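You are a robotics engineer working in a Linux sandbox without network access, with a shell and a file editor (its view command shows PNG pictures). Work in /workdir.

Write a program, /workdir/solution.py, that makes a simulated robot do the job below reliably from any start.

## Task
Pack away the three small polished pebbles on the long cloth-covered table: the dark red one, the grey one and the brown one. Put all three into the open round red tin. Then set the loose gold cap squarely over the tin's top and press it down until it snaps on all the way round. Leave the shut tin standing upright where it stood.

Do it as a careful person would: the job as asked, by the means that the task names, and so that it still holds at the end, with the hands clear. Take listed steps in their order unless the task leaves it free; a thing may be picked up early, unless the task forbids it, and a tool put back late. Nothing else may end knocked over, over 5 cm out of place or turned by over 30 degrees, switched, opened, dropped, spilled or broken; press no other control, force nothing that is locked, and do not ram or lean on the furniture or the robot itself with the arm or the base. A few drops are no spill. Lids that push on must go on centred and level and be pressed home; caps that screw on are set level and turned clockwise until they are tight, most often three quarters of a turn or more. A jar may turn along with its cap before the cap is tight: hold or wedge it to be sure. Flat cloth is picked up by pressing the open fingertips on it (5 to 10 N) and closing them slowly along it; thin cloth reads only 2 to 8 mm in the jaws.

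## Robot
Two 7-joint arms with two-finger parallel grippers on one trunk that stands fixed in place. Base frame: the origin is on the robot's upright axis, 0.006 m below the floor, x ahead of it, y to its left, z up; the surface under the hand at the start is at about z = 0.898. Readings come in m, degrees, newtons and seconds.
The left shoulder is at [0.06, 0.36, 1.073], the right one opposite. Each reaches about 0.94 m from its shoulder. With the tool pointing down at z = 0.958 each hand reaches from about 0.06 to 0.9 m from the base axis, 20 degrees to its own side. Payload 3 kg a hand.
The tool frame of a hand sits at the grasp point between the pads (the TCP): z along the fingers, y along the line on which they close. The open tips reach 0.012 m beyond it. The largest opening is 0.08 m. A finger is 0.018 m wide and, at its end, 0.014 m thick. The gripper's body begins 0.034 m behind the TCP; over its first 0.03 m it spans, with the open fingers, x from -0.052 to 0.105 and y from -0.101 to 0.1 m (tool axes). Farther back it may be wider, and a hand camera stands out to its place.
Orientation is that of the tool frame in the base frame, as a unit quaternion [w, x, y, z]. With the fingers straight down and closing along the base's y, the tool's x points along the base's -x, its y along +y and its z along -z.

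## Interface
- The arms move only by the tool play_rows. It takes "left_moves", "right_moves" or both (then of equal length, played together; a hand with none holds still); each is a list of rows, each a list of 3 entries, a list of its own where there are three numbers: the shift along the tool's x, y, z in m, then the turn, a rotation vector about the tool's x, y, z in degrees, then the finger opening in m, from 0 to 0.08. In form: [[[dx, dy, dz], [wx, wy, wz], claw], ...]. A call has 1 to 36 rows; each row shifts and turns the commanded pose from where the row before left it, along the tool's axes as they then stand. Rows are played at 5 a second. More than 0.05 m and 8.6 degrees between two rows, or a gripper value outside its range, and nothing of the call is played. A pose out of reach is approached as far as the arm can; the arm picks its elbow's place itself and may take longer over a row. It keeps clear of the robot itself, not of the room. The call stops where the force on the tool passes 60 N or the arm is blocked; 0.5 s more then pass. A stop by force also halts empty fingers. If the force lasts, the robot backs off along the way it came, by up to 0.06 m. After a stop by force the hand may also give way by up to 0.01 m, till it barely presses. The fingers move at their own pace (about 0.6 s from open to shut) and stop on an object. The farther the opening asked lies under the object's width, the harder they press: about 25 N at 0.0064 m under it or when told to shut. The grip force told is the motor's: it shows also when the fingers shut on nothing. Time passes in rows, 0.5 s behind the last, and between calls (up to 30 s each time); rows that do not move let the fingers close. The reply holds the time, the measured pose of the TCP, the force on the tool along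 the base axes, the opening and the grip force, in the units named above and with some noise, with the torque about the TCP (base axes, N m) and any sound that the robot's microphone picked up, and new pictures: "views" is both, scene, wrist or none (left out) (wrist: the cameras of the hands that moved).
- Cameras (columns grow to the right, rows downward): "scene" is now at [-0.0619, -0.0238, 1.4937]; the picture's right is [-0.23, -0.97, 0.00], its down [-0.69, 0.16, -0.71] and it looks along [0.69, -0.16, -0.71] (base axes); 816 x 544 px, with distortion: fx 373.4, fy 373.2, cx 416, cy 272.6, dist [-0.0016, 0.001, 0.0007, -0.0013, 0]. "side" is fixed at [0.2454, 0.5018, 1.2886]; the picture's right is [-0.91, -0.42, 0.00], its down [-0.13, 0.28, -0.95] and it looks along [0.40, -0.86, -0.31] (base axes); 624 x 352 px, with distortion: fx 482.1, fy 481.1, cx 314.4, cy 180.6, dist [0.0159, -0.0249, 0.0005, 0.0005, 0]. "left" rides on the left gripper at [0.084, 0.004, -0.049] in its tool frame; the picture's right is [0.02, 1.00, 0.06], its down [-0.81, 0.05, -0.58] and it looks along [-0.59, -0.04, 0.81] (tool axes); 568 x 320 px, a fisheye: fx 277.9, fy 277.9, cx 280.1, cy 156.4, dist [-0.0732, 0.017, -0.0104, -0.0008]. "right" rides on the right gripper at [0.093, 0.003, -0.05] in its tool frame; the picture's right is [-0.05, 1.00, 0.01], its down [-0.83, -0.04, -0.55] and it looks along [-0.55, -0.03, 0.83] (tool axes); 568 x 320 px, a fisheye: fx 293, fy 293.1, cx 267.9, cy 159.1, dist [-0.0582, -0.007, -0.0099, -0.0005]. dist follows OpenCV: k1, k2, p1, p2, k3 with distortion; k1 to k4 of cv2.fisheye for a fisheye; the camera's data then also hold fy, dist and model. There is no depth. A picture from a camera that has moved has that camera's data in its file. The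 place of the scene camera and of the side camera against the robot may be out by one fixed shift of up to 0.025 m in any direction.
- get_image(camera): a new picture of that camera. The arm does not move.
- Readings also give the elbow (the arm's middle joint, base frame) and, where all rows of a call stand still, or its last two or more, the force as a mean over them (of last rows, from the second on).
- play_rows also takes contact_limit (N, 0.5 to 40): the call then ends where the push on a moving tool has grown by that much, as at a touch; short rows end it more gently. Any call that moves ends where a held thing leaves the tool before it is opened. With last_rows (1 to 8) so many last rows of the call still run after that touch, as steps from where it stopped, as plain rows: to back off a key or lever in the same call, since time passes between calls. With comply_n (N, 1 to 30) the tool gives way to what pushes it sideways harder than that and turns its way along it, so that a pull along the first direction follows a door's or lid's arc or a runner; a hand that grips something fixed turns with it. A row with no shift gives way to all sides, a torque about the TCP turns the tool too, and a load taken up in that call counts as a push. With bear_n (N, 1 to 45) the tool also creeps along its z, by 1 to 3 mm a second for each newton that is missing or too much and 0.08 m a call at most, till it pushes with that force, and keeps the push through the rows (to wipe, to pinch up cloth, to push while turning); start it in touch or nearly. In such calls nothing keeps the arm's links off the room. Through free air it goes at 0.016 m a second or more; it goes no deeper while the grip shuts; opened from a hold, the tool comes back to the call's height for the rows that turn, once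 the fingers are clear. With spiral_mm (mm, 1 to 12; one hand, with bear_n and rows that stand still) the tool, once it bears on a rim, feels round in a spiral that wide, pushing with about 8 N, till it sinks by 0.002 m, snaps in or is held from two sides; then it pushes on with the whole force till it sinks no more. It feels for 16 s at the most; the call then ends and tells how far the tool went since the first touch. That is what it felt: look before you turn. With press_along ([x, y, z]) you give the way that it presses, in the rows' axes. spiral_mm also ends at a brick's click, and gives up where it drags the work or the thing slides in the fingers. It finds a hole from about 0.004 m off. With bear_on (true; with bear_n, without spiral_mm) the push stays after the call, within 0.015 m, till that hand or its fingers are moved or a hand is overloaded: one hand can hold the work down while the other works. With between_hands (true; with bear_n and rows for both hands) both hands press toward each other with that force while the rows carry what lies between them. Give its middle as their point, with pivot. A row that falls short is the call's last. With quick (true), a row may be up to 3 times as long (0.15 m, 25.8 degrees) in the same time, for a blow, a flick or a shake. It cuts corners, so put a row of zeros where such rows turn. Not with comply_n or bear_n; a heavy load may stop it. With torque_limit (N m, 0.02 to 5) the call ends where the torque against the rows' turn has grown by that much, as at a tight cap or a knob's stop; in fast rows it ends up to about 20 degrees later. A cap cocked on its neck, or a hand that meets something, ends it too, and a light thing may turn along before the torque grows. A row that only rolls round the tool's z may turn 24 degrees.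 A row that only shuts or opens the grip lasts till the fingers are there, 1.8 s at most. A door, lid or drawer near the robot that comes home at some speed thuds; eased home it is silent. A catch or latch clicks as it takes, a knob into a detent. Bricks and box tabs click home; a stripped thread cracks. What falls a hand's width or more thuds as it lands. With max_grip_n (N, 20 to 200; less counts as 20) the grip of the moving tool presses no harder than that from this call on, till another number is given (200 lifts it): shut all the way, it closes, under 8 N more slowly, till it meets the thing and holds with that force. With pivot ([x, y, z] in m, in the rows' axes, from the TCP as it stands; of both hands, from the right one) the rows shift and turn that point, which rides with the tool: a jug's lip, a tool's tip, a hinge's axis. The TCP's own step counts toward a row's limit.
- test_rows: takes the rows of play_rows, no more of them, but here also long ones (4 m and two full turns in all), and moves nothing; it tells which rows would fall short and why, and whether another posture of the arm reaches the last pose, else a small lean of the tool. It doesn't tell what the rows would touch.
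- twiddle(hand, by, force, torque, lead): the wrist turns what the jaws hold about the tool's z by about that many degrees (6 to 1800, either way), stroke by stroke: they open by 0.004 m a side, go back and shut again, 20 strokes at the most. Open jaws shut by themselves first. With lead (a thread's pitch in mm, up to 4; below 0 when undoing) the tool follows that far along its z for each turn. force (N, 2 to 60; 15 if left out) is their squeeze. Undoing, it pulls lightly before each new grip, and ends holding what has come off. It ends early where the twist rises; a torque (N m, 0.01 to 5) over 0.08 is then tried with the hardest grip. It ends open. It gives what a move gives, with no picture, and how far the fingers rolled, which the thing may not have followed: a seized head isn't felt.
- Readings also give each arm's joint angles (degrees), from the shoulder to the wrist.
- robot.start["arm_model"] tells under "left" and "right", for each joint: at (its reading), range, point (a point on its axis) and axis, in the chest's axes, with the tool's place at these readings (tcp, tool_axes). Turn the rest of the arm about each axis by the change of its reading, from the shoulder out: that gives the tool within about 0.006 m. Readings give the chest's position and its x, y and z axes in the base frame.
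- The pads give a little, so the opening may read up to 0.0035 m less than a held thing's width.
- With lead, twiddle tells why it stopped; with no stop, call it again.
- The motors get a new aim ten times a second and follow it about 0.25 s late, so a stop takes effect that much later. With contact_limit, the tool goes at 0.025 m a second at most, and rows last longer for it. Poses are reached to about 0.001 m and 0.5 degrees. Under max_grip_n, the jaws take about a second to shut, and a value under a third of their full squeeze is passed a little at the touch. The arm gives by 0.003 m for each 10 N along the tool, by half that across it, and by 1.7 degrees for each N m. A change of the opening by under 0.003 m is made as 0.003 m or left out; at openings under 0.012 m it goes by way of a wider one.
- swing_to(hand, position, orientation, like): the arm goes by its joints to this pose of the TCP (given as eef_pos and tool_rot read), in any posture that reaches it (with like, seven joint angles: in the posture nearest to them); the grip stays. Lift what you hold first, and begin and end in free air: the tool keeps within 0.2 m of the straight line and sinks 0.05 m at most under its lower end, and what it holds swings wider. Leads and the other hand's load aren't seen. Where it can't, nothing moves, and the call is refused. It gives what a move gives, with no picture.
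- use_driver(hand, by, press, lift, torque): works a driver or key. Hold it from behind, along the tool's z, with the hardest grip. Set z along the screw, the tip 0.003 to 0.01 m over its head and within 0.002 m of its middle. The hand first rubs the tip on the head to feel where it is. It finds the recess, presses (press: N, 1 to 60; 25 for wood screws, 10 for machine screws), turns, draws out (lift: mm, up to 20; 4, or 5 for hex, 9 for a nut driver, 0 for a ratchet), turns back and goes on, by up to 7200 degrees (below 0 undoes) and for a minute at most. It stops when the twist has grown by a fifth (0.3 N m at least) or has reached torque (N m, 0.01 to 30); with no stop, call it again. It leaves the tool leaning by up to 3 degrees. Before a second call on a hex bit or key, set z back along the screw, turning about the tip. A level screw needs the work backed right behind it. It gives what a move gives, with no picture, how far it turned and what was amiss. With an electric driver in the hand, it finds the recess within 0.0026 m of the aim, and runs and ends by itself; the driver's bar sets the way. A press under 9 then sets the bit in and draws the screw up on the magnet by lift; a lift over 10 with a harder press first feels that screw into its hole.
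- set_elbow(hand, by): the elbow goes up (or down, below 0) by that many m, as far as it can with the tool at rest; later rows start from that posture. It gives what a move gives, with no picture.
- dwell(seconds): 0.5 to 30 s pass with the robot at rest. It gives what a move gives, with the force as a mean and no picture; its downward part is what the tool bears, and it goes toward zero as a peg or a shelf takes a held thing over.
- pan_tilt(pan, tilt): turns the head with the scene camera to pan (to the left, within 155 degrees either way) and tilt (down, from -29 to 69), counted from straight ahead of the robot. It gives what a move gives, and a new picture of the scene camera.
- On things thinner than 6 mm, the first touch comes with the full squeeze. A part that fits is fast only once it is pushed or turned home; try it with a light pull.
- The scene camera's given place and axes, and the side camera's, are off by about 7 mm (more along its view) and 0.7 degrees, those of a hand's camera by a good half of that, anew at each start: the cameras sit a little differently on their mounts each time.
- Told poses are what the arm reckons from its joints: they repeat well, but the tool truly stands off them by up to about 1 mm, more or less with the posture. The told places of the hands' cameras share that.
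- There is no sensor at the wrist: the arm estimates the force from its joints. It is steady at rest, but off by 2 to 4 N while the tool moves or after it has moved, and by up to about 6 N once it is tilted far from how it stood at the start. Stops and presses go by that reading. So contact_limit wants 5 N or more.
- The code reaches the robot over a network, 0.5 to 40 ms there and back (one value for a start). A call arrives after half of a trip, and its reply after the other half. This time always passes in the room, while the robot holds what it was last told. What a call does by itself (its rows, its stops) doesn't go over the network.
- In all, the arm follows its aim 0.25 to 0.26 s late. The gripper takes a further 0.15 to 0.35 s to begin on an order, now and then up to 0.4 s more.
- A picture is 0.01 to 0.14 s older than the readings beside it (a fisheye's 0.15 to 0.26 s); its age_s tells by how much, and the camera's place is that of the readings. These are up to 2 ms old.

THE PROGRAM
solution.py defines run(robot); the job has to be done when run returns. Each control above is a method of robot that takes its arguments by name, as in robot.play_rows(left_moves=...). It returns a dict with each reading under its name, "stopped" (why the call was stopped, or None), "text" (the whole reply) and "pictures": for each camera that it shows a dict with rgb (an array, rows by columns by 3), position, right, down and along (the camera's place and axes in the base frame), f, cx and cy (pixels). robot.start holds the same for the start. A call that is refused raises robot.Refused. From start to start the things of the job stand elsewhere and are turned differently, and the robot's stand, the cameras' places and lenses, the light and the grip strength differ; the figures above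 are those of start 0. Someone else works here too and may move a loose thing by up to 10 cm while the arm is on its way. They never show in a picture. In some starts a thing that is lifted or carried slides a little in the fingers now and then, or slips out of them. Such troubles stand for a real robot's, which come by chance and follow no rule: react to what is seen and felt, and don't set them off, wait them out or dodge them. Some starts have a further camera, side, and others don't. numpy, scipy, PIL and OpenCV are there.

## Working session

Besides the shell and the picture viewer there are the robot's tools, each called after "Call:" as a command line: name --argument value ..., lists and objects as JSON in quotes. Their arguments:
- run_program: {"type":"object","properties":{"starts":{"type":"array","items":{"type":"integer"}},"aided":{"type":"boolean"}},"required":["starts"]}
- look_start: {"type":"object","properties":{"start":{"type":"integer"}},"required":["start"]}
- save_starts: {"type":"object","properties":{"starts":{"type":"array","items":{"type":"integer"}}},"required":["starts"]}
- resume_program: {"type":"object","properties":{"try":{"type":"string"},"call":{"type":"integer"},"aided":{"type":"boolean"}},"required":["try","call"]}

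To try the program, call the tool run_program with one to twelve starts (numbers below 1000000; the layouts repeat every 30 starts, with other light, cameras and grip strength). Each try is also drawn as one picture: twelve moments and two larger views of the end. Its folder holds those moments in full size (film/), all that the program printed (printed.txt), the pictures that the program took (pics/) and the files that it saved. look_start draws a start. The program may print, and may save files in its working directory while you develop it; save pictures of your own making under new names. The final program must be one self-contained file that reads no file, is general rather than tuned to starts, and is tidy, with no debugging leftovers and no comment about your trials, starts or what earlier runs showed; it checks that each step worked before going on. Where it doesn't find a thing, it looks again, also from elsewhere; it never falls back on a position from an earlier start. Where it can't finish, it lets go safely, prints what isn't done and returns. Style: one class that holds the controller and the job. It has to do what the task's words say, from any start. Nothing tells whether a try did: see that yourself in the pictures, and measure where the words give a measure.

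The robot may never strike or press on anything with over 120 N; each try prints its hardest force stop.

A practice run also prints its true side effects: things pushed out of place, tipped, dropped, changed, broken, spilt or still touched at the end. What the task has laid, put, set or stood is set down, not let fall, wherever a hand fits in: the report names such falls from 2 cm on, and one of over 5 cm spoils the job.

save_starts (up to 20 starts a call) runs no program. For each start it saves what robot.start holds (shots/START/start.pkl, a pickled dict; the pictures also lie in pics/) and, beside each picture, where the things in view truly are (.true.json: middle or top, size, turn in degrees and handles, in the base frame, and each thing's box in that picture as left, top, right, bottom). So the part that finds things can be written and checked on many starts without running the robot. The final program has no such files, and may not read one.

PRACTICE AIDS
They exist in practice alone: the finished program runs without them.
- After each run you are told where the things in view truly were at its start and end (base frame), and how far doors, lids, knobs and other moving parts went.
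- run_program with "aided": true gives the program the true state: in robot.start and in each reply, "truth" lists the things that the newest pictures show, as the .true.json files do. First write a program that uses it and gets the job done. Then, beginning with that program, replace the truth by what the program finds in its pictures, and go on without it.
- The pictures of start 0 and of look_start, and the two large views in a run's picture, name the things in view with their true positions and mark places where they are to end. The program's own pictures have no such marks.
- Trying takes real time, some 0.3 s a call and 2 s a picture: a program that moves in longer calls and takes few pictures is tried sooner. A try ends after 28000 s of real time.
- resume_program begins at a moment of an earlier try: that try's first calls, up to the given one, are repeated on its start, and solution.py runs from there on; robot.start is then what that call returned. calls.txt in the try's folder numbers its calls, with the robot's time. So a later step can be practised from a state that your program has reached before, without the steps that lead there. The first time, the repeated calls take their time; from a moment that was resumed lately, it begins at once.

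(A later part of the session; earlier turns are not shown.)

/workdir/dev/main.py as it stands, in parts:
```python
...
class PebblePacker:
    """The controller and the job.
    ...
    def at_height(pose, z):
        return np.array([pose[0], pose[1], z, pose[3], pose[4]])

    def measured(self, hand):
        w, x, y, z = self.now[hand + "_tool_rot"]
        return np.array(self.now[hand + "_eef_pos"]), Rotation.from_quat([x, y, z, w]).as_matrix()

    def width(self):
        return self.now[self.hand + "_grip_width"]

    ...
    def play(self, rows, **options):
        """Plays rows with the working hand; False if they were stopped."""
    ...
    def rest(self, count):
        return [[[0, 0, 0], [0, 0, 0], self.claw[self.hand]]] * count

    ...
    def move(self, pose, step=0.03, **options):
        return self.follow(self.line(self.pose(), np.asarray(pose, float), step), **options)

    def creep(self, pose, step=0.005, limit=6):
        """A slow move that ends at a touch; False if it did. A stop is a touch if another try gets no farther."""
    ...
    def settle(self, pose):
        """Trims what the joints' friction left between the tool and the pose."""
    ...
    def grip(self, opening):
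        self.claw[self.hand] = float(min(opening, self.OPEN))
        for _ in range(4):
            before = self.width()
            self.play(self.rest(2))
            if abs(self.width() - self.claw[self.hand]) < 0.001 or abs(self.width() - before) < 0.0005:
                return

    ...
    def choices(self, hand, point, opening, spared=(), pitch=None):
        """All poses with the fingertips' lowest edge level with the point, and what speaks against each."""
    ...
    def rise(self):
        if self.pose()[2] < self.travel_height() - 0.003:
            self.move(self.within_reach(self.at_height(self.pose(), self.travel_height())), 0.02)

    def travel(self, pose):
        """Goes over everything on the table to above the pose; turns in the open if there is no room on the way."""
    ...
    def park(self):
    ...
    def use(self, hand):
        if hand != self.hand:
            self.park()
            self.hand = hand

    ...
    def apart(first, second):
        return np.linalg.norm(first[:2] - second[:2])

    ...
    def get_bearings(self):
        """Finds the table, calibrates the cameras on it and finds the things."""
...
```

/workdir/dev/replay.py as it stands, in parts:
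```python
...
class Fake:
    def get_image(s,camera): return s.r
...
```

View /tmp/m.png

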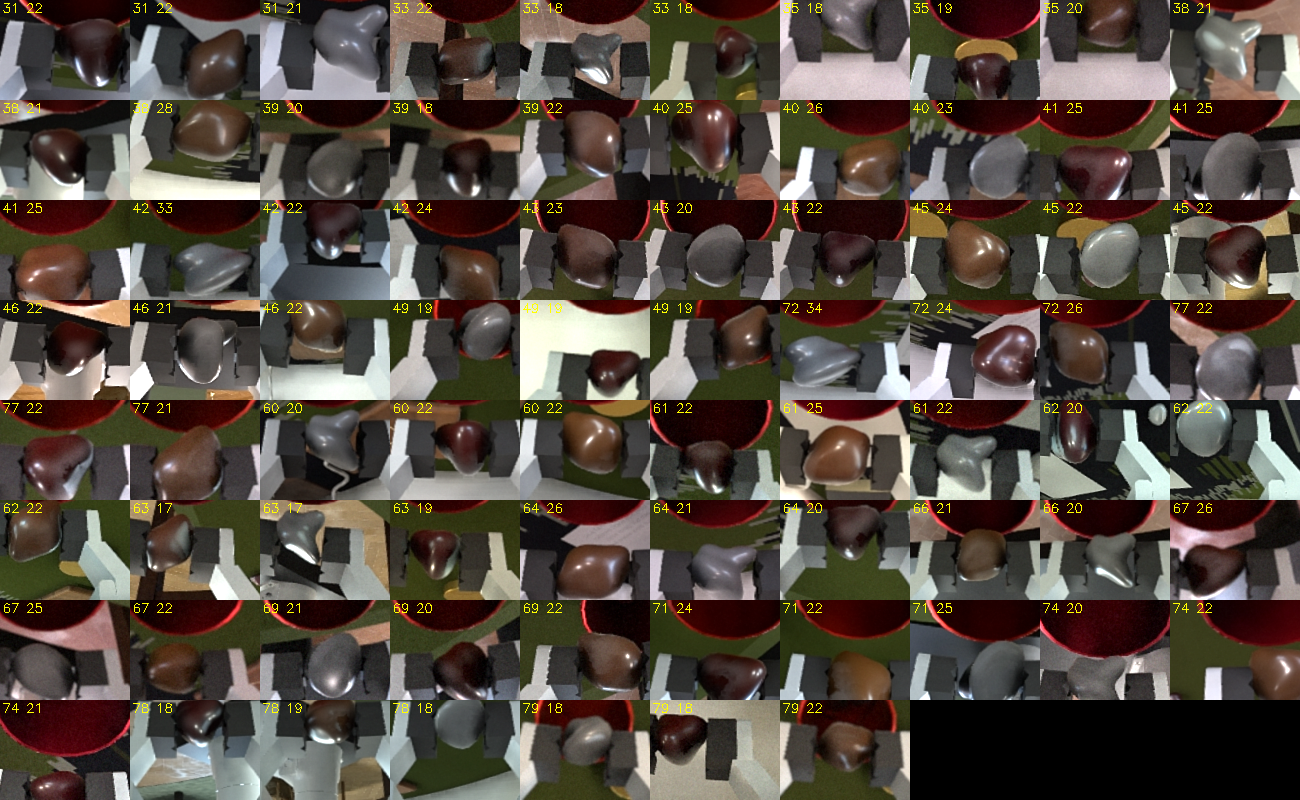

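View /tmp/m2.png

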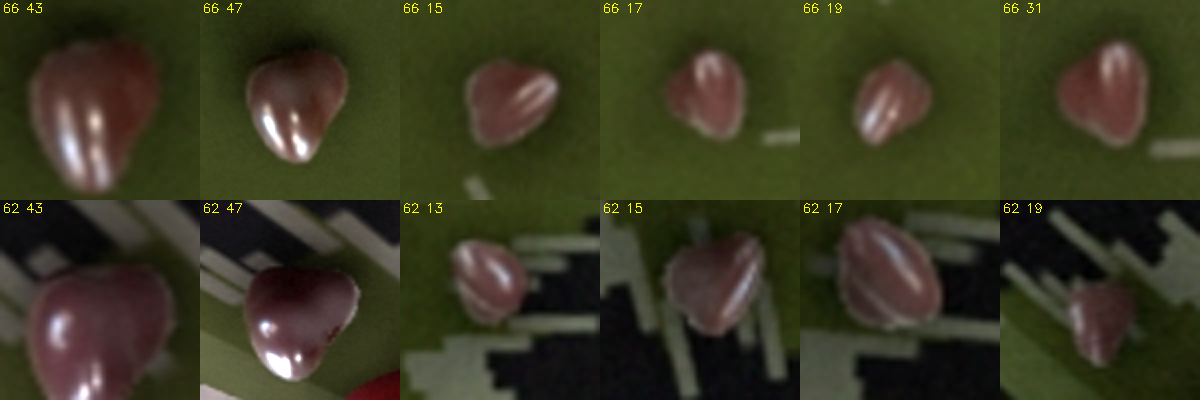

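```bash
cd /workdir && cat > dev/griptest.py <<'E'


def run(robot):
    P = PebblePacker(robot); P.get_bearings(); rng = np.random.default_rng(1)
    def where(name):
        for cam in (P.hand or 'left', 'scene', 'right', 'left'):
            for t in robot.get_image(camera=cam).get('truth') or []:
                if t['name'] == name: return np.array(t['centre'])
    home = np.array([(P.wall[2] - P.front[2]) / 2 - 0.01, 0.06, P.table])
    while min(P.apart(home, t.top) for t in (P.tin, P.cap)) < 0.17: home[1] += 0.01
    P.use('left'); P.grip(0.08); P.travel(np.array([*home, 0, -10]))
    names = ['garnet pebble', 'jasper pebble', 'quartz pebble']; p = where(names[0])
    for i in range(24):
        while names and (p is None or p[2] < P.table or P.apart(p, P.tin.top) < 0.05): names.pop(0); p = where(names[0]) if names else None
        if not names: break
        deep, force = i % 2, (20 if i % 4 in (1, 2) else 200)
        P.pebbles = []
        poses, cost = P.choices('left', np.array([*p[:2], P.table + 0.0025]), 0.052)
        cost = cost + rng.random(len(cost)) * 3 * 0 + 2 * np.abs(poses[:, 3] - rng.uniform(-180, 60)) / 100
        if np.isinf(cost.min()): p = None; continue
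        pose = poses[cost.argmin()]
        try:
            P.travel(pose); P.grip(0.052); P.move(pose + (0, 0, 0.025, 0, 0), 0.015); P.settle(pose + (0, 0, 0.025, 0, 0))
            if deep:
                P.creep(pose - (0, 0, 0.008, 0, 0), 0.002); felt = P.pose()[2] - pose[2] + 0.0025
                P.move(P.pose() + (0, 0, 0.0005, 0, 0))
            else: P.creep(pose, 0.003); felt = 0
            z0 = P.measured('left')[0][2]
            P.claw['left'] = 0; P.play(P.rest(2), max_grip_n=force); P.grip(0)
            w0, up, g = P.width(), P.measured('left')[0][2] - z0, P.now['left_grasp_force']
            P.move(P.pose() + (0, 0, 0.02, 0, 0), 0.008)
            for _ in range(2): P.play([[[0, 0, s * 0.05], [0, 0, 0], 0] for s in (-1, 1, -1, 1, -1, 1)] + P.rest(6))
            w1 = P.width()
            h = 0.125 if i % 3 else 0.035
            P.move(P.at_height(P.pose(), P.table + 0.012 + h), 0.02)
            start = np.array([home[0], home[1] + 0.06, P.table + 0.012 + h, -30, -10]); P.move(start)
            w2 = P.width()
            P.claw['left'] = 0.06; P.move(start - (0, 0.09, 0, 0, 0), 0.025); P.play(P.rest(5)); P.grip(0.08); P.rise()
            p = where(names[0])
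            print(names[0][:4], 'deep%d F%d(%.0f) yaw%.0f pitch%.0f felt%.1f clr%.1f up%.1f w%.1f %.1f %.1f' % (deep, force, g, pose[3], pose[4], felt * 1e3, (z0 - pose[2] + 0.0025) * 1e3, up * 1e3, w0 * 1e3, w1 * 1e3, w2 * 1e3), 'h', h, None if p is None else np.round((p - home) * 1e3))
        except RuntimeError as e:
            print(e); P.grip(0.08); P.rise(); p = where(names[0])
    P.park()
E
cp solution.py /tmp/solution_015.py; cat dev/main.py dev/griptest.py > solution.py
```

```text
(no output)
```

Call:
run_program --starts '[66,62]' --aided true

```text
start 66: the program ran to its end; ended at 929 s after 470 calls; force stops 0; side effects: none; picture: runs/016_start66/film.png
truly, at the start (base frame, m): garnet pebble middle [0.643, 0.066, 0.992], turned -156.0 degrees; tea tin middle [0.588, -0.162, 1.026], turned 134.0 degrees; quartz pebble middle [0.681, 0.205, 0.991], turned -79.0 degrees; jasper pebble middle [0.837, 0.083, 0.992], turned 53.0 degrees; sewing machine start button middle [0.758, -0.597, 1.16], slid to -0.0 (shut 0.0, open 0.003); letter middle [0.814, 0.307, 0.983], its own corners [[0.748, 0.198, 0.983], [0.878, 0.197, 0.983], [0.881, 0.416, 0.983], [0.75, 0.418, 0.983]], 100% lying open; stiff felt patch middle [0.513, -0.554, 0.985], turned -11.0 degrees
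truly, at the end (base frame, m): garnet pebble middle [0.658, 0.067, 0.989], turned -93.0 degrees; tea tin middle [0.588, -0.162, 1.026], turned 134.0 degrees; quartz pebble middle [0.681, 0.205, 0.991], turned -79.0 degrees; jasper pebble middle [0.837, 0.083, 0.992], turned 53.0 degrees; stiff felt patch middle [0.513, -0.554, 0.985], turned -11.0 degrees
truly, parts that move: sewing machine start button slides from 0 (shut) to 3 (open) mm: -0 at the start, -0 to -0 on the way, -0 at the end; wall switch craft lamp rocker turns from -5 (shut) to 5 (open) degrees: 5 at the start, 5 to 5 on the way, 5 at the end; wall switch living lamp rocker turns from -5 (shut) to 5 (open) degrees: 5 at the start, 5 to 5 on the way, 5 at the end; copper round bell turns from -14 (shut) to 14 (open) degrees: -0 at the start, -0 to -0 on the way, -0 at the end; sewing machine presser foot lever slides from 0 (shut) to 15 (open) mm: 0 at the start, 0 to 0 on the way, 0 at the end; sewing machine needle bar slides from 0 (shut) to 21 (open) mm: 0 at the start, 0 to 0 on the way, 0 at the end
garn deep0 F200(53) yaw53 pitch0 felt0.0 clr2.4 up0.4 w23.0 18.5 18.5 h 0.035 [21. 59.  9.]
garn deep1 F20(16) yaw30 pitch0 felt-0.8 clr-0.8 up0.0 w27.4 27.2 27.2 h 0.125 [-107.  128.    9.]
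garn deep0 F20(16) yaw-47 pitch0 felt0.0 clr1.6 up0.1 w28.4 28.4 28.4 h 0.125 [-94.   1.   8.]
garn deep1 F200(53) yaw-45 pitch0 felt-0.6 clr-0.6 up0.5 w19.2 19.2 19.2 h 0.035 [-22.  48.   6.]
garn deep0 F200(53) yaw-179 pitch0 felt0.0 clr2.4 up0.1 w27.3 26.9 26.5 h 0.125 [-84.  46.   8.]
garn deep1 F20(15) yaw-132 pitch0 felt-0.7 clr-0.7 up0.1 w21.1 20.9 20.4 h 0.125 [-14.  94.   6.]
garn deep0 F20(16) yaw-102 pitch0 felt0.0 clr2.5 up0.0 w24.6 24.6 24.6 h 0.035 [-32.  66.   9.]
garn deep1 F200(53) yaw5 pitch0 felt-0.5 clr-0.5 up0.0 w28.6 28.6 28.6 h 0.125 [-94.  -5.   6.]
garn deep0 F200(54) yaw-167 pitch0 felt0.0 clr2.4 up1.4 w19.9 0.0 0.0 h 0.125 [-117.    3.    9.]
garn deep1 F20(16) yaw-125 pitch0 felt-0.5 clr-0.5 up0.0 w22.0 21.8 21.8 h 0.035 [-18.  54.   6.]
garn deep0 F20(16) yaw-75 pitch0 felt0.0 clr1.8 up0.0 w24.5 24.5 24.5 h 0.125 [-95.  90.   8.]
garn deep1 F200(53) yaw-68 pitch0 felt-0.7 clr-0.7 up1.1 w25.6 17.9 17.6 h 0.125 [52. 62.  9.]
garn deep0 F200(53) yaw-30 pitch10 felt0.0 clr3.1 up0.1 w18.1 18.1 18.1 h 0.035 [-17.   2.   6.]
garn deep1 F20(16) yaw-97 pitch0 felt-0.5 clr-0.5 up0.1 w21.6 21.1 21.1 h 0.125 [-10.  68.   9.]
garn deep0 F20(15) yaw-19 pitch0 felt0.0 clr2.2 up0.0 w19.0 19.0 19.0 h 0.125 [-94.  39.  11.]
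garn deep1 F200(53) yaw-5 pitch0 felt-0.8 clr-0.8 up0.0 w20.9 20.9 20.9 h 0.035 [22. -6.  6.]
garn deep0 F200(53) yaw7 pitch10 felt0.0 clr3.2 up5.4 w16.8 16.9 16.8 h 0.125 [ 94. 144.   9.]
garn deep1 F20(16) yaw-35 pitch15 felt0.3 clr0.4 up0.1 w19.2 18.8 18.8 h 0.125 [-99. 131.   6.]
garn deep0 F20(16) yaw-113 pitch0 felt0.0 clr2.3 up0.0 w28.8 28.8 28.8 h 0.035 [-21.   7.   9.]
garn deep1 F200(53) yaw-72 pitch0 felt-0.6 clr-0.6 up0.0 w22.3 22.3 19.0 h 0.125 [  81. -106.    9.]
garn deep0 F200(53) yaw-198 pitch-35 felt0.0 clr2.5 up0.3 w25.9 25.8 25.8 h 0.125 [-119.  -17.   13.]
garn deep1 F20(16) yaw-157 pitch0 felt-0.5 clr-0.5 up0.0 w22.8 22.8 22.7 h 0.035 [-47.   3.   6.]
garn deep0 F20(16) yaw-159 pitch0 felt0.0 clr1.9 up0.0 w29.0 0.0 0.0 h 0.125 [ 9. 44.  9.]
garn deep1 F200(52) yaw-166 pitch-5 felt-0.4 clr-0.4 up0.0 w28.3 28.3 28.3 h 0.125 [-74.   7.   6.]

start 62: the program ran to its end; ended at 859 s after 462 calls; force stops 0; side effects: none; picture: runs/016_start62/film.png
truly, at the start (base frame, m): garnet pebble middle [0.536, 0.067, 1.002], turned -121.0 degrees; tea tin middle [0.528, -0.013, 1.038], turned 167.0 degrees; quartz pebble middle [0.543, 0.157, 1.001], turned -108.0 degrees; jasper pebble middle [0.761, 0.102, 1.002], turned -178.0 degrees; key ring middle [0.659, 0.512, 1.031], turned 2.0 degrees; lid middle [0.735, -0.192, 1.001], turned 5.0 degrees; book middle [0.69, 0.515, 1.024], turned -33.0 degrees; floor heating thermostat power button middle [0.925, 0.508, 1.343], slid to -0.0 (shut 0.0, open 0.003); letter middle [0.787, 0.24, 0.993], its own corners [[0.72, 0.128, 0.993], [0.853, 0.128, 0.993], [0.854, 0.351, 0.993], [0.721, 0.351, 0.993]], 100% lying open; book middle [0.668, 0.532, 0.999], turned -30.0 degrees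; book middle [0.659, 0.555, 1.012], turned -26.0 degrees
truly, at the end (base frame, m): garnet pebble middle [0.94, -0.041, 0.999], turned -12.0 degrees; tea tin middle [0.528, -0.013, 1.038], turned 167.0 degrees; quartz pebble middle [0.543, 0.157, 1.001], turned -108.0 degrees; jasper pebble middle [0.565, 0.018, 1.002], turned 66.0 degrees; key ring middle [0.659, 0.512, 1.031], turned 2.0 degrees; book middle [0.69, 0.515, 1.024], turned -33.0 degrees; book middle [0.659, 0.555, 1.012], turned -26.0 degrees
truly, parts that move: floor heating thermostat power button slides from 0 (shut) to 3 (open) mm: -0 at the start, -0 to -0 on the way, -0 at the end; sewing machine presser foot lever slides from 0 (shut) to 15 (open) mm: 0 at the start, 0 to 0 on the way, 0 at the end; sewing machine start button slides from 0 (shut) to 3 (open) mm: -0 at the start, -0 to -0 on the way, -0 at the end; sewing machine needle bar slides from 0 (shut) to 21 (open) mm: 0 at the start, 0 to 0 on the way, 0 at the end
garn deep0 F200(29) yaw42 pitch-40 felt0.0 clr2.6 up1.2 w20.1 19.8 19.8 h 0.035 [ 23. -21.   9.]
garn deep1 F20(17) yaw18 pitch5 felt-0.0 clr-0.0 up0.0 w24.0 24.0 24.0 h 0.125 [-5. 50.  9.]
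garn deep0 F20(17) yaw-57 pitch0 felt0.0 clr2.0 up0.1 w22.8 22.8 22.8 h 0.125 [-28.  31.  13.]
garn deep1 F200(29) yaw-65 pitch0 felt0.2 clr0.2 up0.0 w19.8 19.8 19.8 h 0.035 [-48.  23.   9.]
garn deep0 F200(29) yaw-176 pitch0 felt0.0 clr2.1 up0.0 w27.0 26.4 26.4 h 0.125 [-12.  20.   9.]
garn deep1 F20(19) yaw-133 pitch0 felt0.3 clr0.3 up0.3 w22.8 22.8 22.8 h 0.125 [-18.  71.   6.]
garn deep0 F20(19) yaw-111 pitch0 felt0.0 clr1.2 up0.0 w25.5 25.2 24.6 h 0.035 [-19.  12.   9.]
garn deep1 F200(29) yaw0 pitch0 felt0.2 clr0.2 up0.0 w27.0 19.2 19.2 h 0.125 [19. 86.  9.]
garn deep0 F200(28) yaw-169 pitch-15 felt0.0 clr3.5 up0.2 w19.2 19.2 0.0 h 0.125 [ 234. -101.    6.]
jasp deep0 F20(18) yaw-56 pitch10 felt0.0 clr1.8 up3.2 w23.1 23.1 23.1 h 0.125 [ -43. -113.    9.]
jasp deep1 F200(29) yaw-64 pitch5 felt0.3 clr0.3 up0.0 w27.9 27.9 27.9 h 0.125 [-29.  62.   9.]
jasp deep0 F200(29) yaw-8 pitch0 felt0.0 clr2.1 up0.0 w27.3 27.3 27.3 h 0.035 [-1. 26.  9.]
jasp deep1 F20(17) yaw-95 pitch0 felt0.2 clr0.2 up0.0 w24.0 24.0 24.0 h 0.125 [-33. -26.   9.]
jasp deep0 F20(19) yaw-21 pitch0 felt0.0 clr1.9 up0.2 w24.0 24.0 24.0 h 0.125 [-40. -22.   9.]
jasp deep1 F200(29) yaw-9 pitch0 felt0.1 clr0.1 up0.0 w24.0 24.0 24.0 h 0.035 [-19.  -6.  10.]
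jasp deep0 F200(29) yaw60 pitch0 felt0.0 clr2.6 up0.1 w21.0 21.0 21.0 h 0.125 [ -8. -78.   9.]
jasp deep1 F20(19) yaw-24 pitch5 felt0.4 clr0.4 up0.4 w25.8 24.3 24.3 h 0.125 [47. 34.  9.]
jasp deep0 F20(19) yaw-148 pitch-10 felt0.0 clr2.8 up0.0 w27.9 27.6 27.6 h 0.035 [34. 49.  9.]
jasp deep1 F200(28) yaw-74 pitch0 felt1.1 clr1.3 up0.1 w29.1 28.8 28.8 h 0.125 [-64. 106.   9.]
jasp deep0 F200(29) yaw43 pitch0 felt0.0 clr2.0 up0.1 w23.7 23.7 23.4 h 0.125 [-121.   80.    9.]
jasp deep1 F20(17) yaw-162 pitch0 felt0.3 clr0.3 up0.7 w24.0 24.0 24.0 h 0.035 [-37. -15.  11.]
jasp deep0 F20(17) yaw-154 pitch0 felt0.0 clr3.0 up0.1 w21.9 21.9 21.6 h 0.125 [-19. -76.   9.]
jasp deep1 F200(29) yaw-164 pitch-5 felt0.1 clr0.1 up0.0 w29.1 28.8 28.8 h 0.125 [-141.  -42.    9.]
```

```bash
cd /workdir && wc -l dev/main.py && sed -n 1,420p dev/main.py
```

```text
1111 dev/main.py
"""Packs three pebbles into a tin and presses the tin's cap on."""
from types import SimpleNamespace

import cv2
import numpy as np
from scipy.optimize import least_squares
from scipy.spatial.transform import Rotation


class PebblePacker:
    """The controller and the job.

    A pose is (x, y, z, yaw, pitch) of the TCP, in m and degrees; its jaws always close level.
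    A thing is an upright cylinder: kind, top (the middle of its top), radius, height and up.
    Colours are scaled so that white is neutral and the green of the cloth's green is 1.
    A step that did not work raises RuntimeError; the job then looks again and repeats it.
    """

    SIDES = {"left": 1, "right": -1}
    UP = np.array([0.0, 0.0, 1.0])
    OPEN = 0.08
    TIP = 0.012
    FINGER = 0.018
    FIELD = np.array([[0.36, -0.62], [1.08, 0.62]])
    CELL = 0.01
    SURVEY = ((0.46, 0.24, 0.3, 0, -12), (0.6, 0.18, 0.25, 0, -15), (0.6, 0.08, 0.22, 70, 0),
              (0.56, 0.02, 0.17, 0, -10), (0.63, 0.08, 0.24, -140, -20), (0.6, 0.3, 0.27, -110, -30))
    TIN_HEIGHT_PER_RADIUS = 2.68
    CAP_HEIGHT_PER_RADIUS = 0.48
    PEBBLES = {"reddish": 2, "grey": 1}
    PEBBLE_HEIGHT = 0.019
    HARDEST_PRESS = 50.0
    ROUNDS = 16
    NAMES = {"tin": "tin", "cap": "cap", "reddish": "red or brown pebble", "grey": "grey pebble"}

    def __init__(self, robot):
        self.robot = robot
        self.now = robot.start
        self.arms = {hand: self.read_arm(robot.start["arm_model"][hand]) for hand in self.SIDES}
        self.aim = {hand: self.measured(hand) for hand in self.SIDES}
        self.claw = dict.fromkeys(self.SIDES, self.OPEN)
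        self.mount = {hand: np.zeros(6) for hand in self.SIDES}
        self.gain = {}
        self.hand = None
        self.held = self.hold = None
        self.table = None
        self.table_felt = False
        self.front = self.wall = self.relief = None
        self.tin = self.cap = None
        self.pebbles = []
        self.wanted = dict(self.PEBBLES)
        self.vain_searches = 0
        self.failed, self.missed, self.lost_by_tin = [], [], []
        self.snapped = False

    # ---- Moving the arms

    def read_arm(self, model):
        points = np.array(model["point"])
        along = np.array(model["tool_axes"][2])
        wrist = np.array(model["tcp"]) - points[5]
        turns = np.sort(-np.sign(along @ model["axis"][6]) * np.array(model["range"][6]))
        return SimpleNamespace(
            shoulder=points[1] + self.now["chest position"],
            length=np.linalg.norm(points[3] - points[1]) + np.linalg.norm(points[5] - points[3]),
            hand=wrist @ along, crank=np.linalg.norm(np.cross(wrist, along)), turns=turns)

    @staticmethod
    def axes(pose):
        angles = np.asarray(pose, float)[..., 3:] * (1, -1)
        return Rotation.from_euler("ZY", angles, degrees=True).as_matrix() * (-1, 1, -1)

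    @staticmethod
    def placed(pose, place):
        return np.concatenate([place, pose[3:]])

    @staticmethod
    def at_height(pose, z):
        return np.array([pose[0], pose[1], z, pose[3], pose[4]])

    def measured(self, hand):
        w, x, y, z = self.now[hand + "_tool_rot"]
        return np.array(self.now[hand + "_eef_pos"]), Rotation.from_quat([x, y, z, w]).as_matrix()

    def width(self):
        return self.now[self.hand + "_grip_width"]

    def force(self):
        return np.array(self.now[self.hand + "_contact_force"])

    def bearing(self, hand, place):
        away = np.asarray(place)[..., :2] - self.arms[hand].shoulder[:2]
        return np.degrees(np.arctan2(away[..., 1], away[..., 0]))

    def pose(self, hand=None):
        """The commanded pose, its yaw counted the way the wrist is wound."""
        hand = hand or self.hand
        place, axes = self.aim[hand]
        yaw, pitch, _ = Rotation.from_matrix(axes * (-1, 1, -1)).as_euler("ZYX", degrees=True)
        middle = self.bearing(hand, place) + self.arms[hand].turns.mean()
        return np.array([*place, middle + (yaw - middle + 180) % 360 - 180, -pitch])

    def listen(self, reply):
        """Notes whether the cap was last heard to snap on or to pop off, and passes the reply on."""
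        snap, pop = (str(reply.get("heard")).rfind(sound) for sound in ("snap", "pop"))
        if snap != pop:
            self.snapped = snap > pop
        return reply

    def play(self, rows, **options):
        """Plays rows with the working hand; False if they were stopped."""
        for first in range(0, len(rows), 36):
            self.now = self.listen(self.robot.play_rows(**{self.hand + "_moves": rows[first:first + 36]}, **options))
            if self.now["stopped"]:
                self.aim[self.hand] = self.measured(self.hand)
                break
        if self.held and (self.width() < 0.5 * self.held.radius or "left the tool" in str(self.now["stopped"])):
            lost, self.held = self.held, None
            if self.apart(self.measured(self.hand)[0], self.tin.top) < 0.1:
                self.lost_by_tin.append(lost.kind)
            raise RuntimeError(f"the {self.NAMES[lost.kind]} slipped out of the fingers")
        return not self.now["stopped"]

    def rest(self, count):
        return [[[0, 0, 0], [0, 0, 0], self.claw[self.hand]]] * count

    @staticmethod
    def line(start, end, step=0.03):
        count = int(max(np.linalg.norm((end - start)[:3]) / step, np.linalg.norm((end - start)[3:]) / 7)) + 1
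        return np.linspace(start, end, count + 1)[1:]

    def follow(self, poses, pressing=False, **options):
        """Takes the working hand through the poses; False if it did not get to the last."""
        place, axes = self.aim[self.hand]
        rows = []
        for pose in poses:
            turn = Rotation.from_matrix(axes.T @ self.axes(pose)).as_rotvec(degrees=True)
            turn /= max(1, np.linalg.norm(turn) / 8.5)
            rows.append([((pose[:3] - place) @ axes).tolist(), turn.tolist(), self.claw[self.hand]])
            place, axes = pose[:3], axes @ Rotation.from_rotvec(turn, degrees=True).as_matrix()
        self.aim[self.hand] = place, axes
        if not self.play(rows + self.rest(2), **options):
            return False
        reached, turned = self.measured(self.hand)
        if not pressing and (np.linalg.norm(reached - place) > 0.005 or np.abs(turned - axes).max() > 0.04):
            self.aim[self.hand] = reached, turned
            return False
        return True

    def move(self, pose, step=0.03, **options):
        return self.follow(self.line(self.pose(), np.asarray(pose, float), step), **options)

    def creep(self, pose, step=0.005, limit=6):
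        """A slow move that ends at a touch; False if it did. A stop is a touch if another try gets no farther."""
        for _ in range(4):
            before = self.measured(self.hand)[0]
            if self.move(pose, step, contact_limit=limit):
                return True
            if np.linalg.norm(self.measured(self.hand)[0] - before) < 0.0008:
                break
        return False

    def settle(self, pose):
        """Trims what the joints' friction left between the tool and the pose."""
        for _ in range(4):
            error = self.measured(self.hand)[0] - pose[:3]
            if np.linalg.norm(error[:2]) < 0.0005 and abs(error[2]) < 0.001:
                return
            self.aim[self.hand] = pose[:3] + 0.8 * error, self.aim[self.hand][1]
            self.move(pose)

    def grip(self, opening):
        self.claw[self.hand] = float(min(opening, self.OPEN))
        for _ in range(4):
            before = self.width()
            self.play(self.rest(2))
            if abs(self.width() - self.claw[self.hand]) < 0.001 or abs(self.width() - before) < 0.0005:
                return

    def let_go(self, gap):
        self.held = None
        self.grip(self.width() + gap)

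    # ---- Choosing poses and ways

    def links(self, hand, poses):
        """For each pose: the wrist's place, and the reach that the arm has to spare."""
        arm, along = self.arms[hand], self.axes(poses)[..., 2]
        out = poses[..., :3] - arm.hand * along - arm.shoulder
        across = out - along * (out * along).sum(-1, keepdims=True)
        out = out - arm.crank * across / np.linalg.norm(across, axis=-1, keepdims=True)
        return arm.shoulder + out, arm.length - np.linalg.norm(out, axis=-1)

    def balls(self, hand, poses, opening):
        """Middles and radii of balls that cover the fingers (the first four), hand, camera and forearm."""
        tool = [(0, side * (opening / 2 + y), z, r) for side in (-1, 1)
                for y, z, r in ((0.008, 0.002, 0.01), (0.016, -0.02, 0.014))]
        tool += [(x, y, z, 0.018) for x in (-0.013, 0.013) for z in (-0.052, -0.085)
                 for y in np.linspace(-0.085, 0.085, 9)]
        tool += [(-0.036, 0, -0.066, 0.021), (0.06, 0, -0.085, 0.014), (0.098, 0, -0.061, 0.028),
                 (0, 0, -0.14, 0.06), (0, 0, -0.207, 0.06)]
        tool = np.array(tool)
        wrist = self.links(hand, poses)[0][:, None]
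        forearm = wrist + np.linspace(0, 0.36, 5)[:, None] * (self.arms[hand].shoulder + 0.12 * self.UP - wrist)
        middles = poses[:, None, :3] + tool[:, :3] @ self.axes(poses).transpose(0, 2, 1)
        return np.concatenate([middles, forearm], 1), np.append(tool[:, 3], [0.065] * 5)

    def things(self):
        return [t for t in (self.tin, self.cap, *self.pebbles) if t and t is not self.held]

    def clearance(self, hand, poses, opening, spared=()):
        """For each pose: the least gap to table, wall and things, and how deep it dips into other clutter."""
        middles, radii = self.balls(hand, poses, opening)
        gaps = [(middles[..., 2] - radii - self.table)[:, 4:],
                self.wall[2] - middles[..., :2] @ self.wall[:2] - radii - 0.008]
        for thing in self.things():
            if not any(thing is other for other in spared):
                beside = np.linalg.norm(middles[..., :2] - thing.top[:2], axis=-1) - thing.radius
                above = middles[..., 2] - thing.top[2]
                gaps.append(np.hypot(np.maximum(beside, 0), np.maximum(above, 0)) - radii)
        cells = np.rint((middles[..., :2] - self.FIELD[0]) / self.CELL).astype(int)
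        cells = np.clip(cells, 0, np.array(self.relief.shape) - 1)
        dips = self.table + self.relief[cells[..., 0], cells[..., 1]] - (middles[..., 2] - radii)
        return np.concatenate(gaps, 1).min(1), np.maximum(dips, 0).max(1)

    def tip_depth(self, pitch):
        """How far the lowest edge of the fingertips lies under the TCP."""
        pitch = np.radians(np.abs(pitch))
        return self.TIP * np.cos(pitch) + self.FINGER / 2 * np.sin(pitch)

    def travel_height(self):
        return self.table + (self.tin.height if self.tin else 0.11) + 0.05

    def choices(self, hand, point, opening, spared=(), pitch=None):
        """All poses with the fingertips' lowest edge level with the point, and what speaks against each."""
        low, high = self.arms[hand].turns + (15, -15) + self.bearing(hand, point)
        pitches = np.arange(-45.0, 16, 5) if pitch is None else pitch
        yaw, pitch = (a.ravel() for a in np.meshgrid(np.linspace(low, high, 50), pitches))
        poses = np.column_stack([np.tile(point[:2], (len(yaw), 1)), point[2] + self.tip_depth(pitch), yaw, pitch])
        raised = poses.copy()
        raised[:, 2] = np.maximum(self.travel_height(), poses[:, 2] + 0.02)
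        spare = np.minimum(self.links(hand, poses)[1], self.links(hand, raised)[1])
        gap, dip = self.clearance(hand, poses, opening, spared)
        cost = (np.abs(pitch) / 12 + np.maximum(pitch, 0) / 12 + np.abs(yaw - self.pose(hand)[3]) / 200
                + 1200 * np.maximum(0.055 - spare, 0) ** 2 + 300 * np.maximum(0.015 - gap, 0)
                + 60 * dip + 0.3 * (hand != self.hand))
        for other, failed in self.failed:
            cost += 3 * (other == hand) * np.exp(-(((poses - failed) / (0.04, 0.04, 0.2, 35, 15)) ** 2).sum(1))
        return poses, np.where((spare > 0.004) & (gap > 0.001), cost, np.inf)

    def best_pose(self, hands, point, opening, spared=(), pitch=None):
        options = []
        for hand in hands:
            poses, cost = self.choices(hand, point, opening, spared, pitch)
            options.append((cost.min(), hand, poses[cost.argmin()]))
        cost, hand, pose = min(options, key=lambda option: option[0])
        if np.isinf(cost):
            raise RuntimeError(f"no hand gets to {np.round(point, 3)}")
        return hand, pose

    def plan_grasp(self, thing):
        """Hand, pose and opening to take a thing with, and whether that hand then gets it to the tin."""
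        is_cap = thing.kind == "cap"
        point = np.append(thing.top[:2], max(thing.top[2] - thing.height, self.table) + 0.0025)
        options = []
        for hand in self.SIDES:
            ends, end_cost = self.choices(hand, self.tin.top - 0.01 * is_cap * self.UP, 0.03, (thing, self.tin))
            for opening in (self.OPEN,) if is_cap else (0.052, 0.04):
                poses, cost = self.choices(hand, point, opening, (thing,))
                if is_cap:
                    onward = np.where(poses[:, 4, None] == ends[:, 4], end_cost, np.inf).min(1)
                else:
                    onward = np.full(len(poses), 0.3 * end_cost.min())
                    widths = np.ptp(thing.outline @ self.axes(poses)[:, :2, 1].T, axis=0)
                    cost = cost + 300 * (widths - widths.min()) + 1.0 * (opening < 0.05)
                cost = cost + np.minimum(onward, 9)
                best = cost.argmin()
                options.append((cost[best], hand, poses[best], opening, onward[best] < 9))
        cost, *plan = min(options, key=lambda option: option[0])
        if np.isinf(cost):
            raise RuntimeError(f"no hand gets at the {self.NAMES[thing.kind]}")
        return plan

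    def within_reach(self, pose):
        """The pose, drawn toward the shoulder as far as it has to be."""
        pose = np.array(pose, float)
        for _ in range(40):
            if self.links(self.hand, pose)[1] > 0.003:
                break
            pose[:2] += 0.01 * (self.arms[self.hand].shoulder[:2] - pose[:2])
        return pose

    def rise(self):
        if self.pose()[2] < self.travel_height() - 0.003:
            self.move(self.within_reach(self.at_height(self.pose(), self.travel_height())), 0.02)

    def travel(self, pose):
        """Goes over everything on the table to above the pose; turns in the open if there is no room on the way."""
        self.rise()
        start, end = self.pose(), self.at_height(pose, max(pose[2], self.travel_height()))
        way = self.line(start, end)
        gaps = self.clearance(self.hand, np.vstack([start, way]), self.claw[self.hand])[0]
        if self.links(self.hand, way)[1].min() < 0.003 or gaps.min() < min(0.015, gaps[0], gaps[-1]) - 0.002:
            y = 0.12 * self.SIDES[self.hand]
            edge = (self.front[2] - self.front[1] * y) / self.front[0]
            turn_at = (edge + 0.1, y, self.travel_height() + 0.02)
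            stops = [start, self.placed(start, turn_at), self.placed(end, turn_at), end]
            way = [self.within_reach(p) for a, b in zip(stops, stops[1:]) for p in self.line(a, b)]
        if not self.follow(way):
            self.fail(pose, "the hand did not get where it was sent")

    def fail(self, pose, reason):
        """Gives up a step, and marks its pose so that the next attempt chooses another."""
        self.failed.append((self.hand, pose))
        raise RuntimeError(reason)

    def park(self):
        if self.hand:
            self.rise()
            side = self.SIDES[self.hand]
            if self.pose()[0] > 0.63 or side * self.pose()[1] < 0:
                self.move(self.placed(self.pose(), (0.52, 0.2 * side, self.table + 0.22)), 0.04)
            self.move((0.38, 0.34 * side, self.table + 0.3, 0, 0), 0.04)
            self.hand = None

    def use(self, hand):
        if hand != self.hand:
            self.park()
            self.hand = hand

    def free_spot(self):
        """A point on bare cloth, well away from all things, as near to both shoulders as may be."""
        points = self.grid(self.FIELD, self.CELL, self.table)
        bare = (self.relief == 0) & self.on_table(points)
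        room = self.depth(bare) * self.CELL
        for thing in self.things():
            away = np.linalg.norm(points[..., :2] - thing.top[:2], axis=-1)
            room = np.minimum(room, away - thing.radius - thing.height)
        far = np.max([np.linalg.norm(points - arm.shoulder, axis=-1) for arm in self.arms.values()], 0)
        return points.reshape(-1, 3)[np.argmin(far + 20 * np.maximum(0.07 - room, 0))]

    # ---- Cameras

    def look(self):
        """A picture of the working hand's camera, with its fingers masked."""
        picture = self.listen(self.robot.get_image(camera=self.hand))["pictures"][self.hand]
        axes = Rotation.from_matrix(np.column_stack([picture[k] for k in ("right", "down", "along")])).as_matrix()
        view = SimpleNamespace(
            hand=self.hand, image=picture["rgb"].astype(np.float32), place=np.array(picture["position"]), axes=axes,
            focal=(picture["f"], picture["fy"]), centre=(picture["cx"], picture["cy"]),
            lens=[*picture["dist"][3::-1], 1], clear=np.ones(picture["rgb"].shape[:2], np.float32))
        place, tool = self.measured(self.hand)
        profile = ((-0.004, 0.016), (0.021, 0.016), (0.034, -0.02), (0.034, -0.035), (0.0, -0.035))
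        for side in (-1, 1):
            corners = np.array([(x, side * (self.width() / 2 + y), z) for x in (-0.013, 0.013) for y, z in profile])
            pixels = self.project(view, place + corners @ tool.T, np.pi)
            cv2.fillConvexPoly(view.clear, cv2.convexHull(pixels.astype(np.int32)), 0)
        return view

    def frame(self, view):
        """The camera's place and axes, corrected for how it sits on its mount."""
        error = self.mount[view.hand]
        return view.place + view.axes @ error[:3], view.axes @ Rotation.from_rotvec(error[3:]).as_matrix()

    def project(self, view, points, widest=1.03):
        eye, axes = self.frame(view)
        local = ((points - eye) @ axes).astype(np.float32)
        off = np.hypot(local[..., 0], local[..., 1]) + 1e-9
        angle = np.arctan2(off, local[..., 2])
        bent = np.where(angle < widest, angle * np.polyval(view.lens, np.minimum(angle, 1.15) ** 2), 20)
        return (local[..., :2] * (bent / off)[..., None] * view.focal + view.centre).astype(np.float32)

    def sample(self, view, points):
        """The colours that a view has at a grid of points, and which of the points it shows."""
        pixels = self.project(view, points)
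        colour = cv2.remap(view.image, pixels, None, cv2.INTER_LINEAR, borderMode=cv2.BORDER_REPLICATE)
        return colour * self.gain[view.hand], cv2.remap(view.clear, pixels, None, cv2.INTER_LINEAR) > 0.99

    def detail(self, view, points):
        """Pixels per metre of a level plane at the points."""
        away = self.frame(view)[0] - points
        return view.focal[0] * away[..., 2] / (away ** 2).sum(-1)

    @staticmethod
    def grid(field, step, z):
        x, y = np.meshgrid(*(np.arange(low, high, step) for low, high in zip(*field)), indexing="ij")
        return np.dstack([x, y, np.full_like(x, z)])

    @staticmethod
    def around(point, reach):
        return np.array([point[:2] - reach, point[:2] + reach])

    @staticmethod
    def blur(image, sigma):
        return cv2.GaussianBlur(image.astype(np.float32), (0, 0), sigma)

    def balance(self, views):
        """Sets each camera's colour gains from the white things and the green cloth that it sees."""
        for hand in self.SIDES:
            colours = np.vstack([self.blur(v.image, 1)[::3, ::3].reshape(-1, 3) for v in views if v.hand == hand])
            least, most = colours.min(1), colours.max(1)
            pale = (most < 250) & (least > 0.7 * most)
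            white = np.median(colours[pale & (least > 0.6 * np.percentile(least[pale], 99))], 0)
            colours = colours / white
            green = np.median(colours[self.is_green(colours) & (colours[:, 1] > 0.1), 1])
            self.gain[hand] = (1 / (white * green)).astype(np.float32)

    @staticmethod
    def is_green(colour):
        r, g, b = np.moveaxis(colour, -1, 0)
        return (g > 1.3 * b) & (g > 1.02 * r)

    def is_bare(self, colour):
        return self.is_green(colour) & (colour[..., 1] < 1.8) | (colour[..., :2].max(-1) < 0.8)

    @staticmethod
    def is_cloth(colour):
        r, g, b = np.moveaxis(colour, -1, 0)
        return (r < 1.08 * g + 0.1) & (b < g + 0.3) & (g < 2.3)
```

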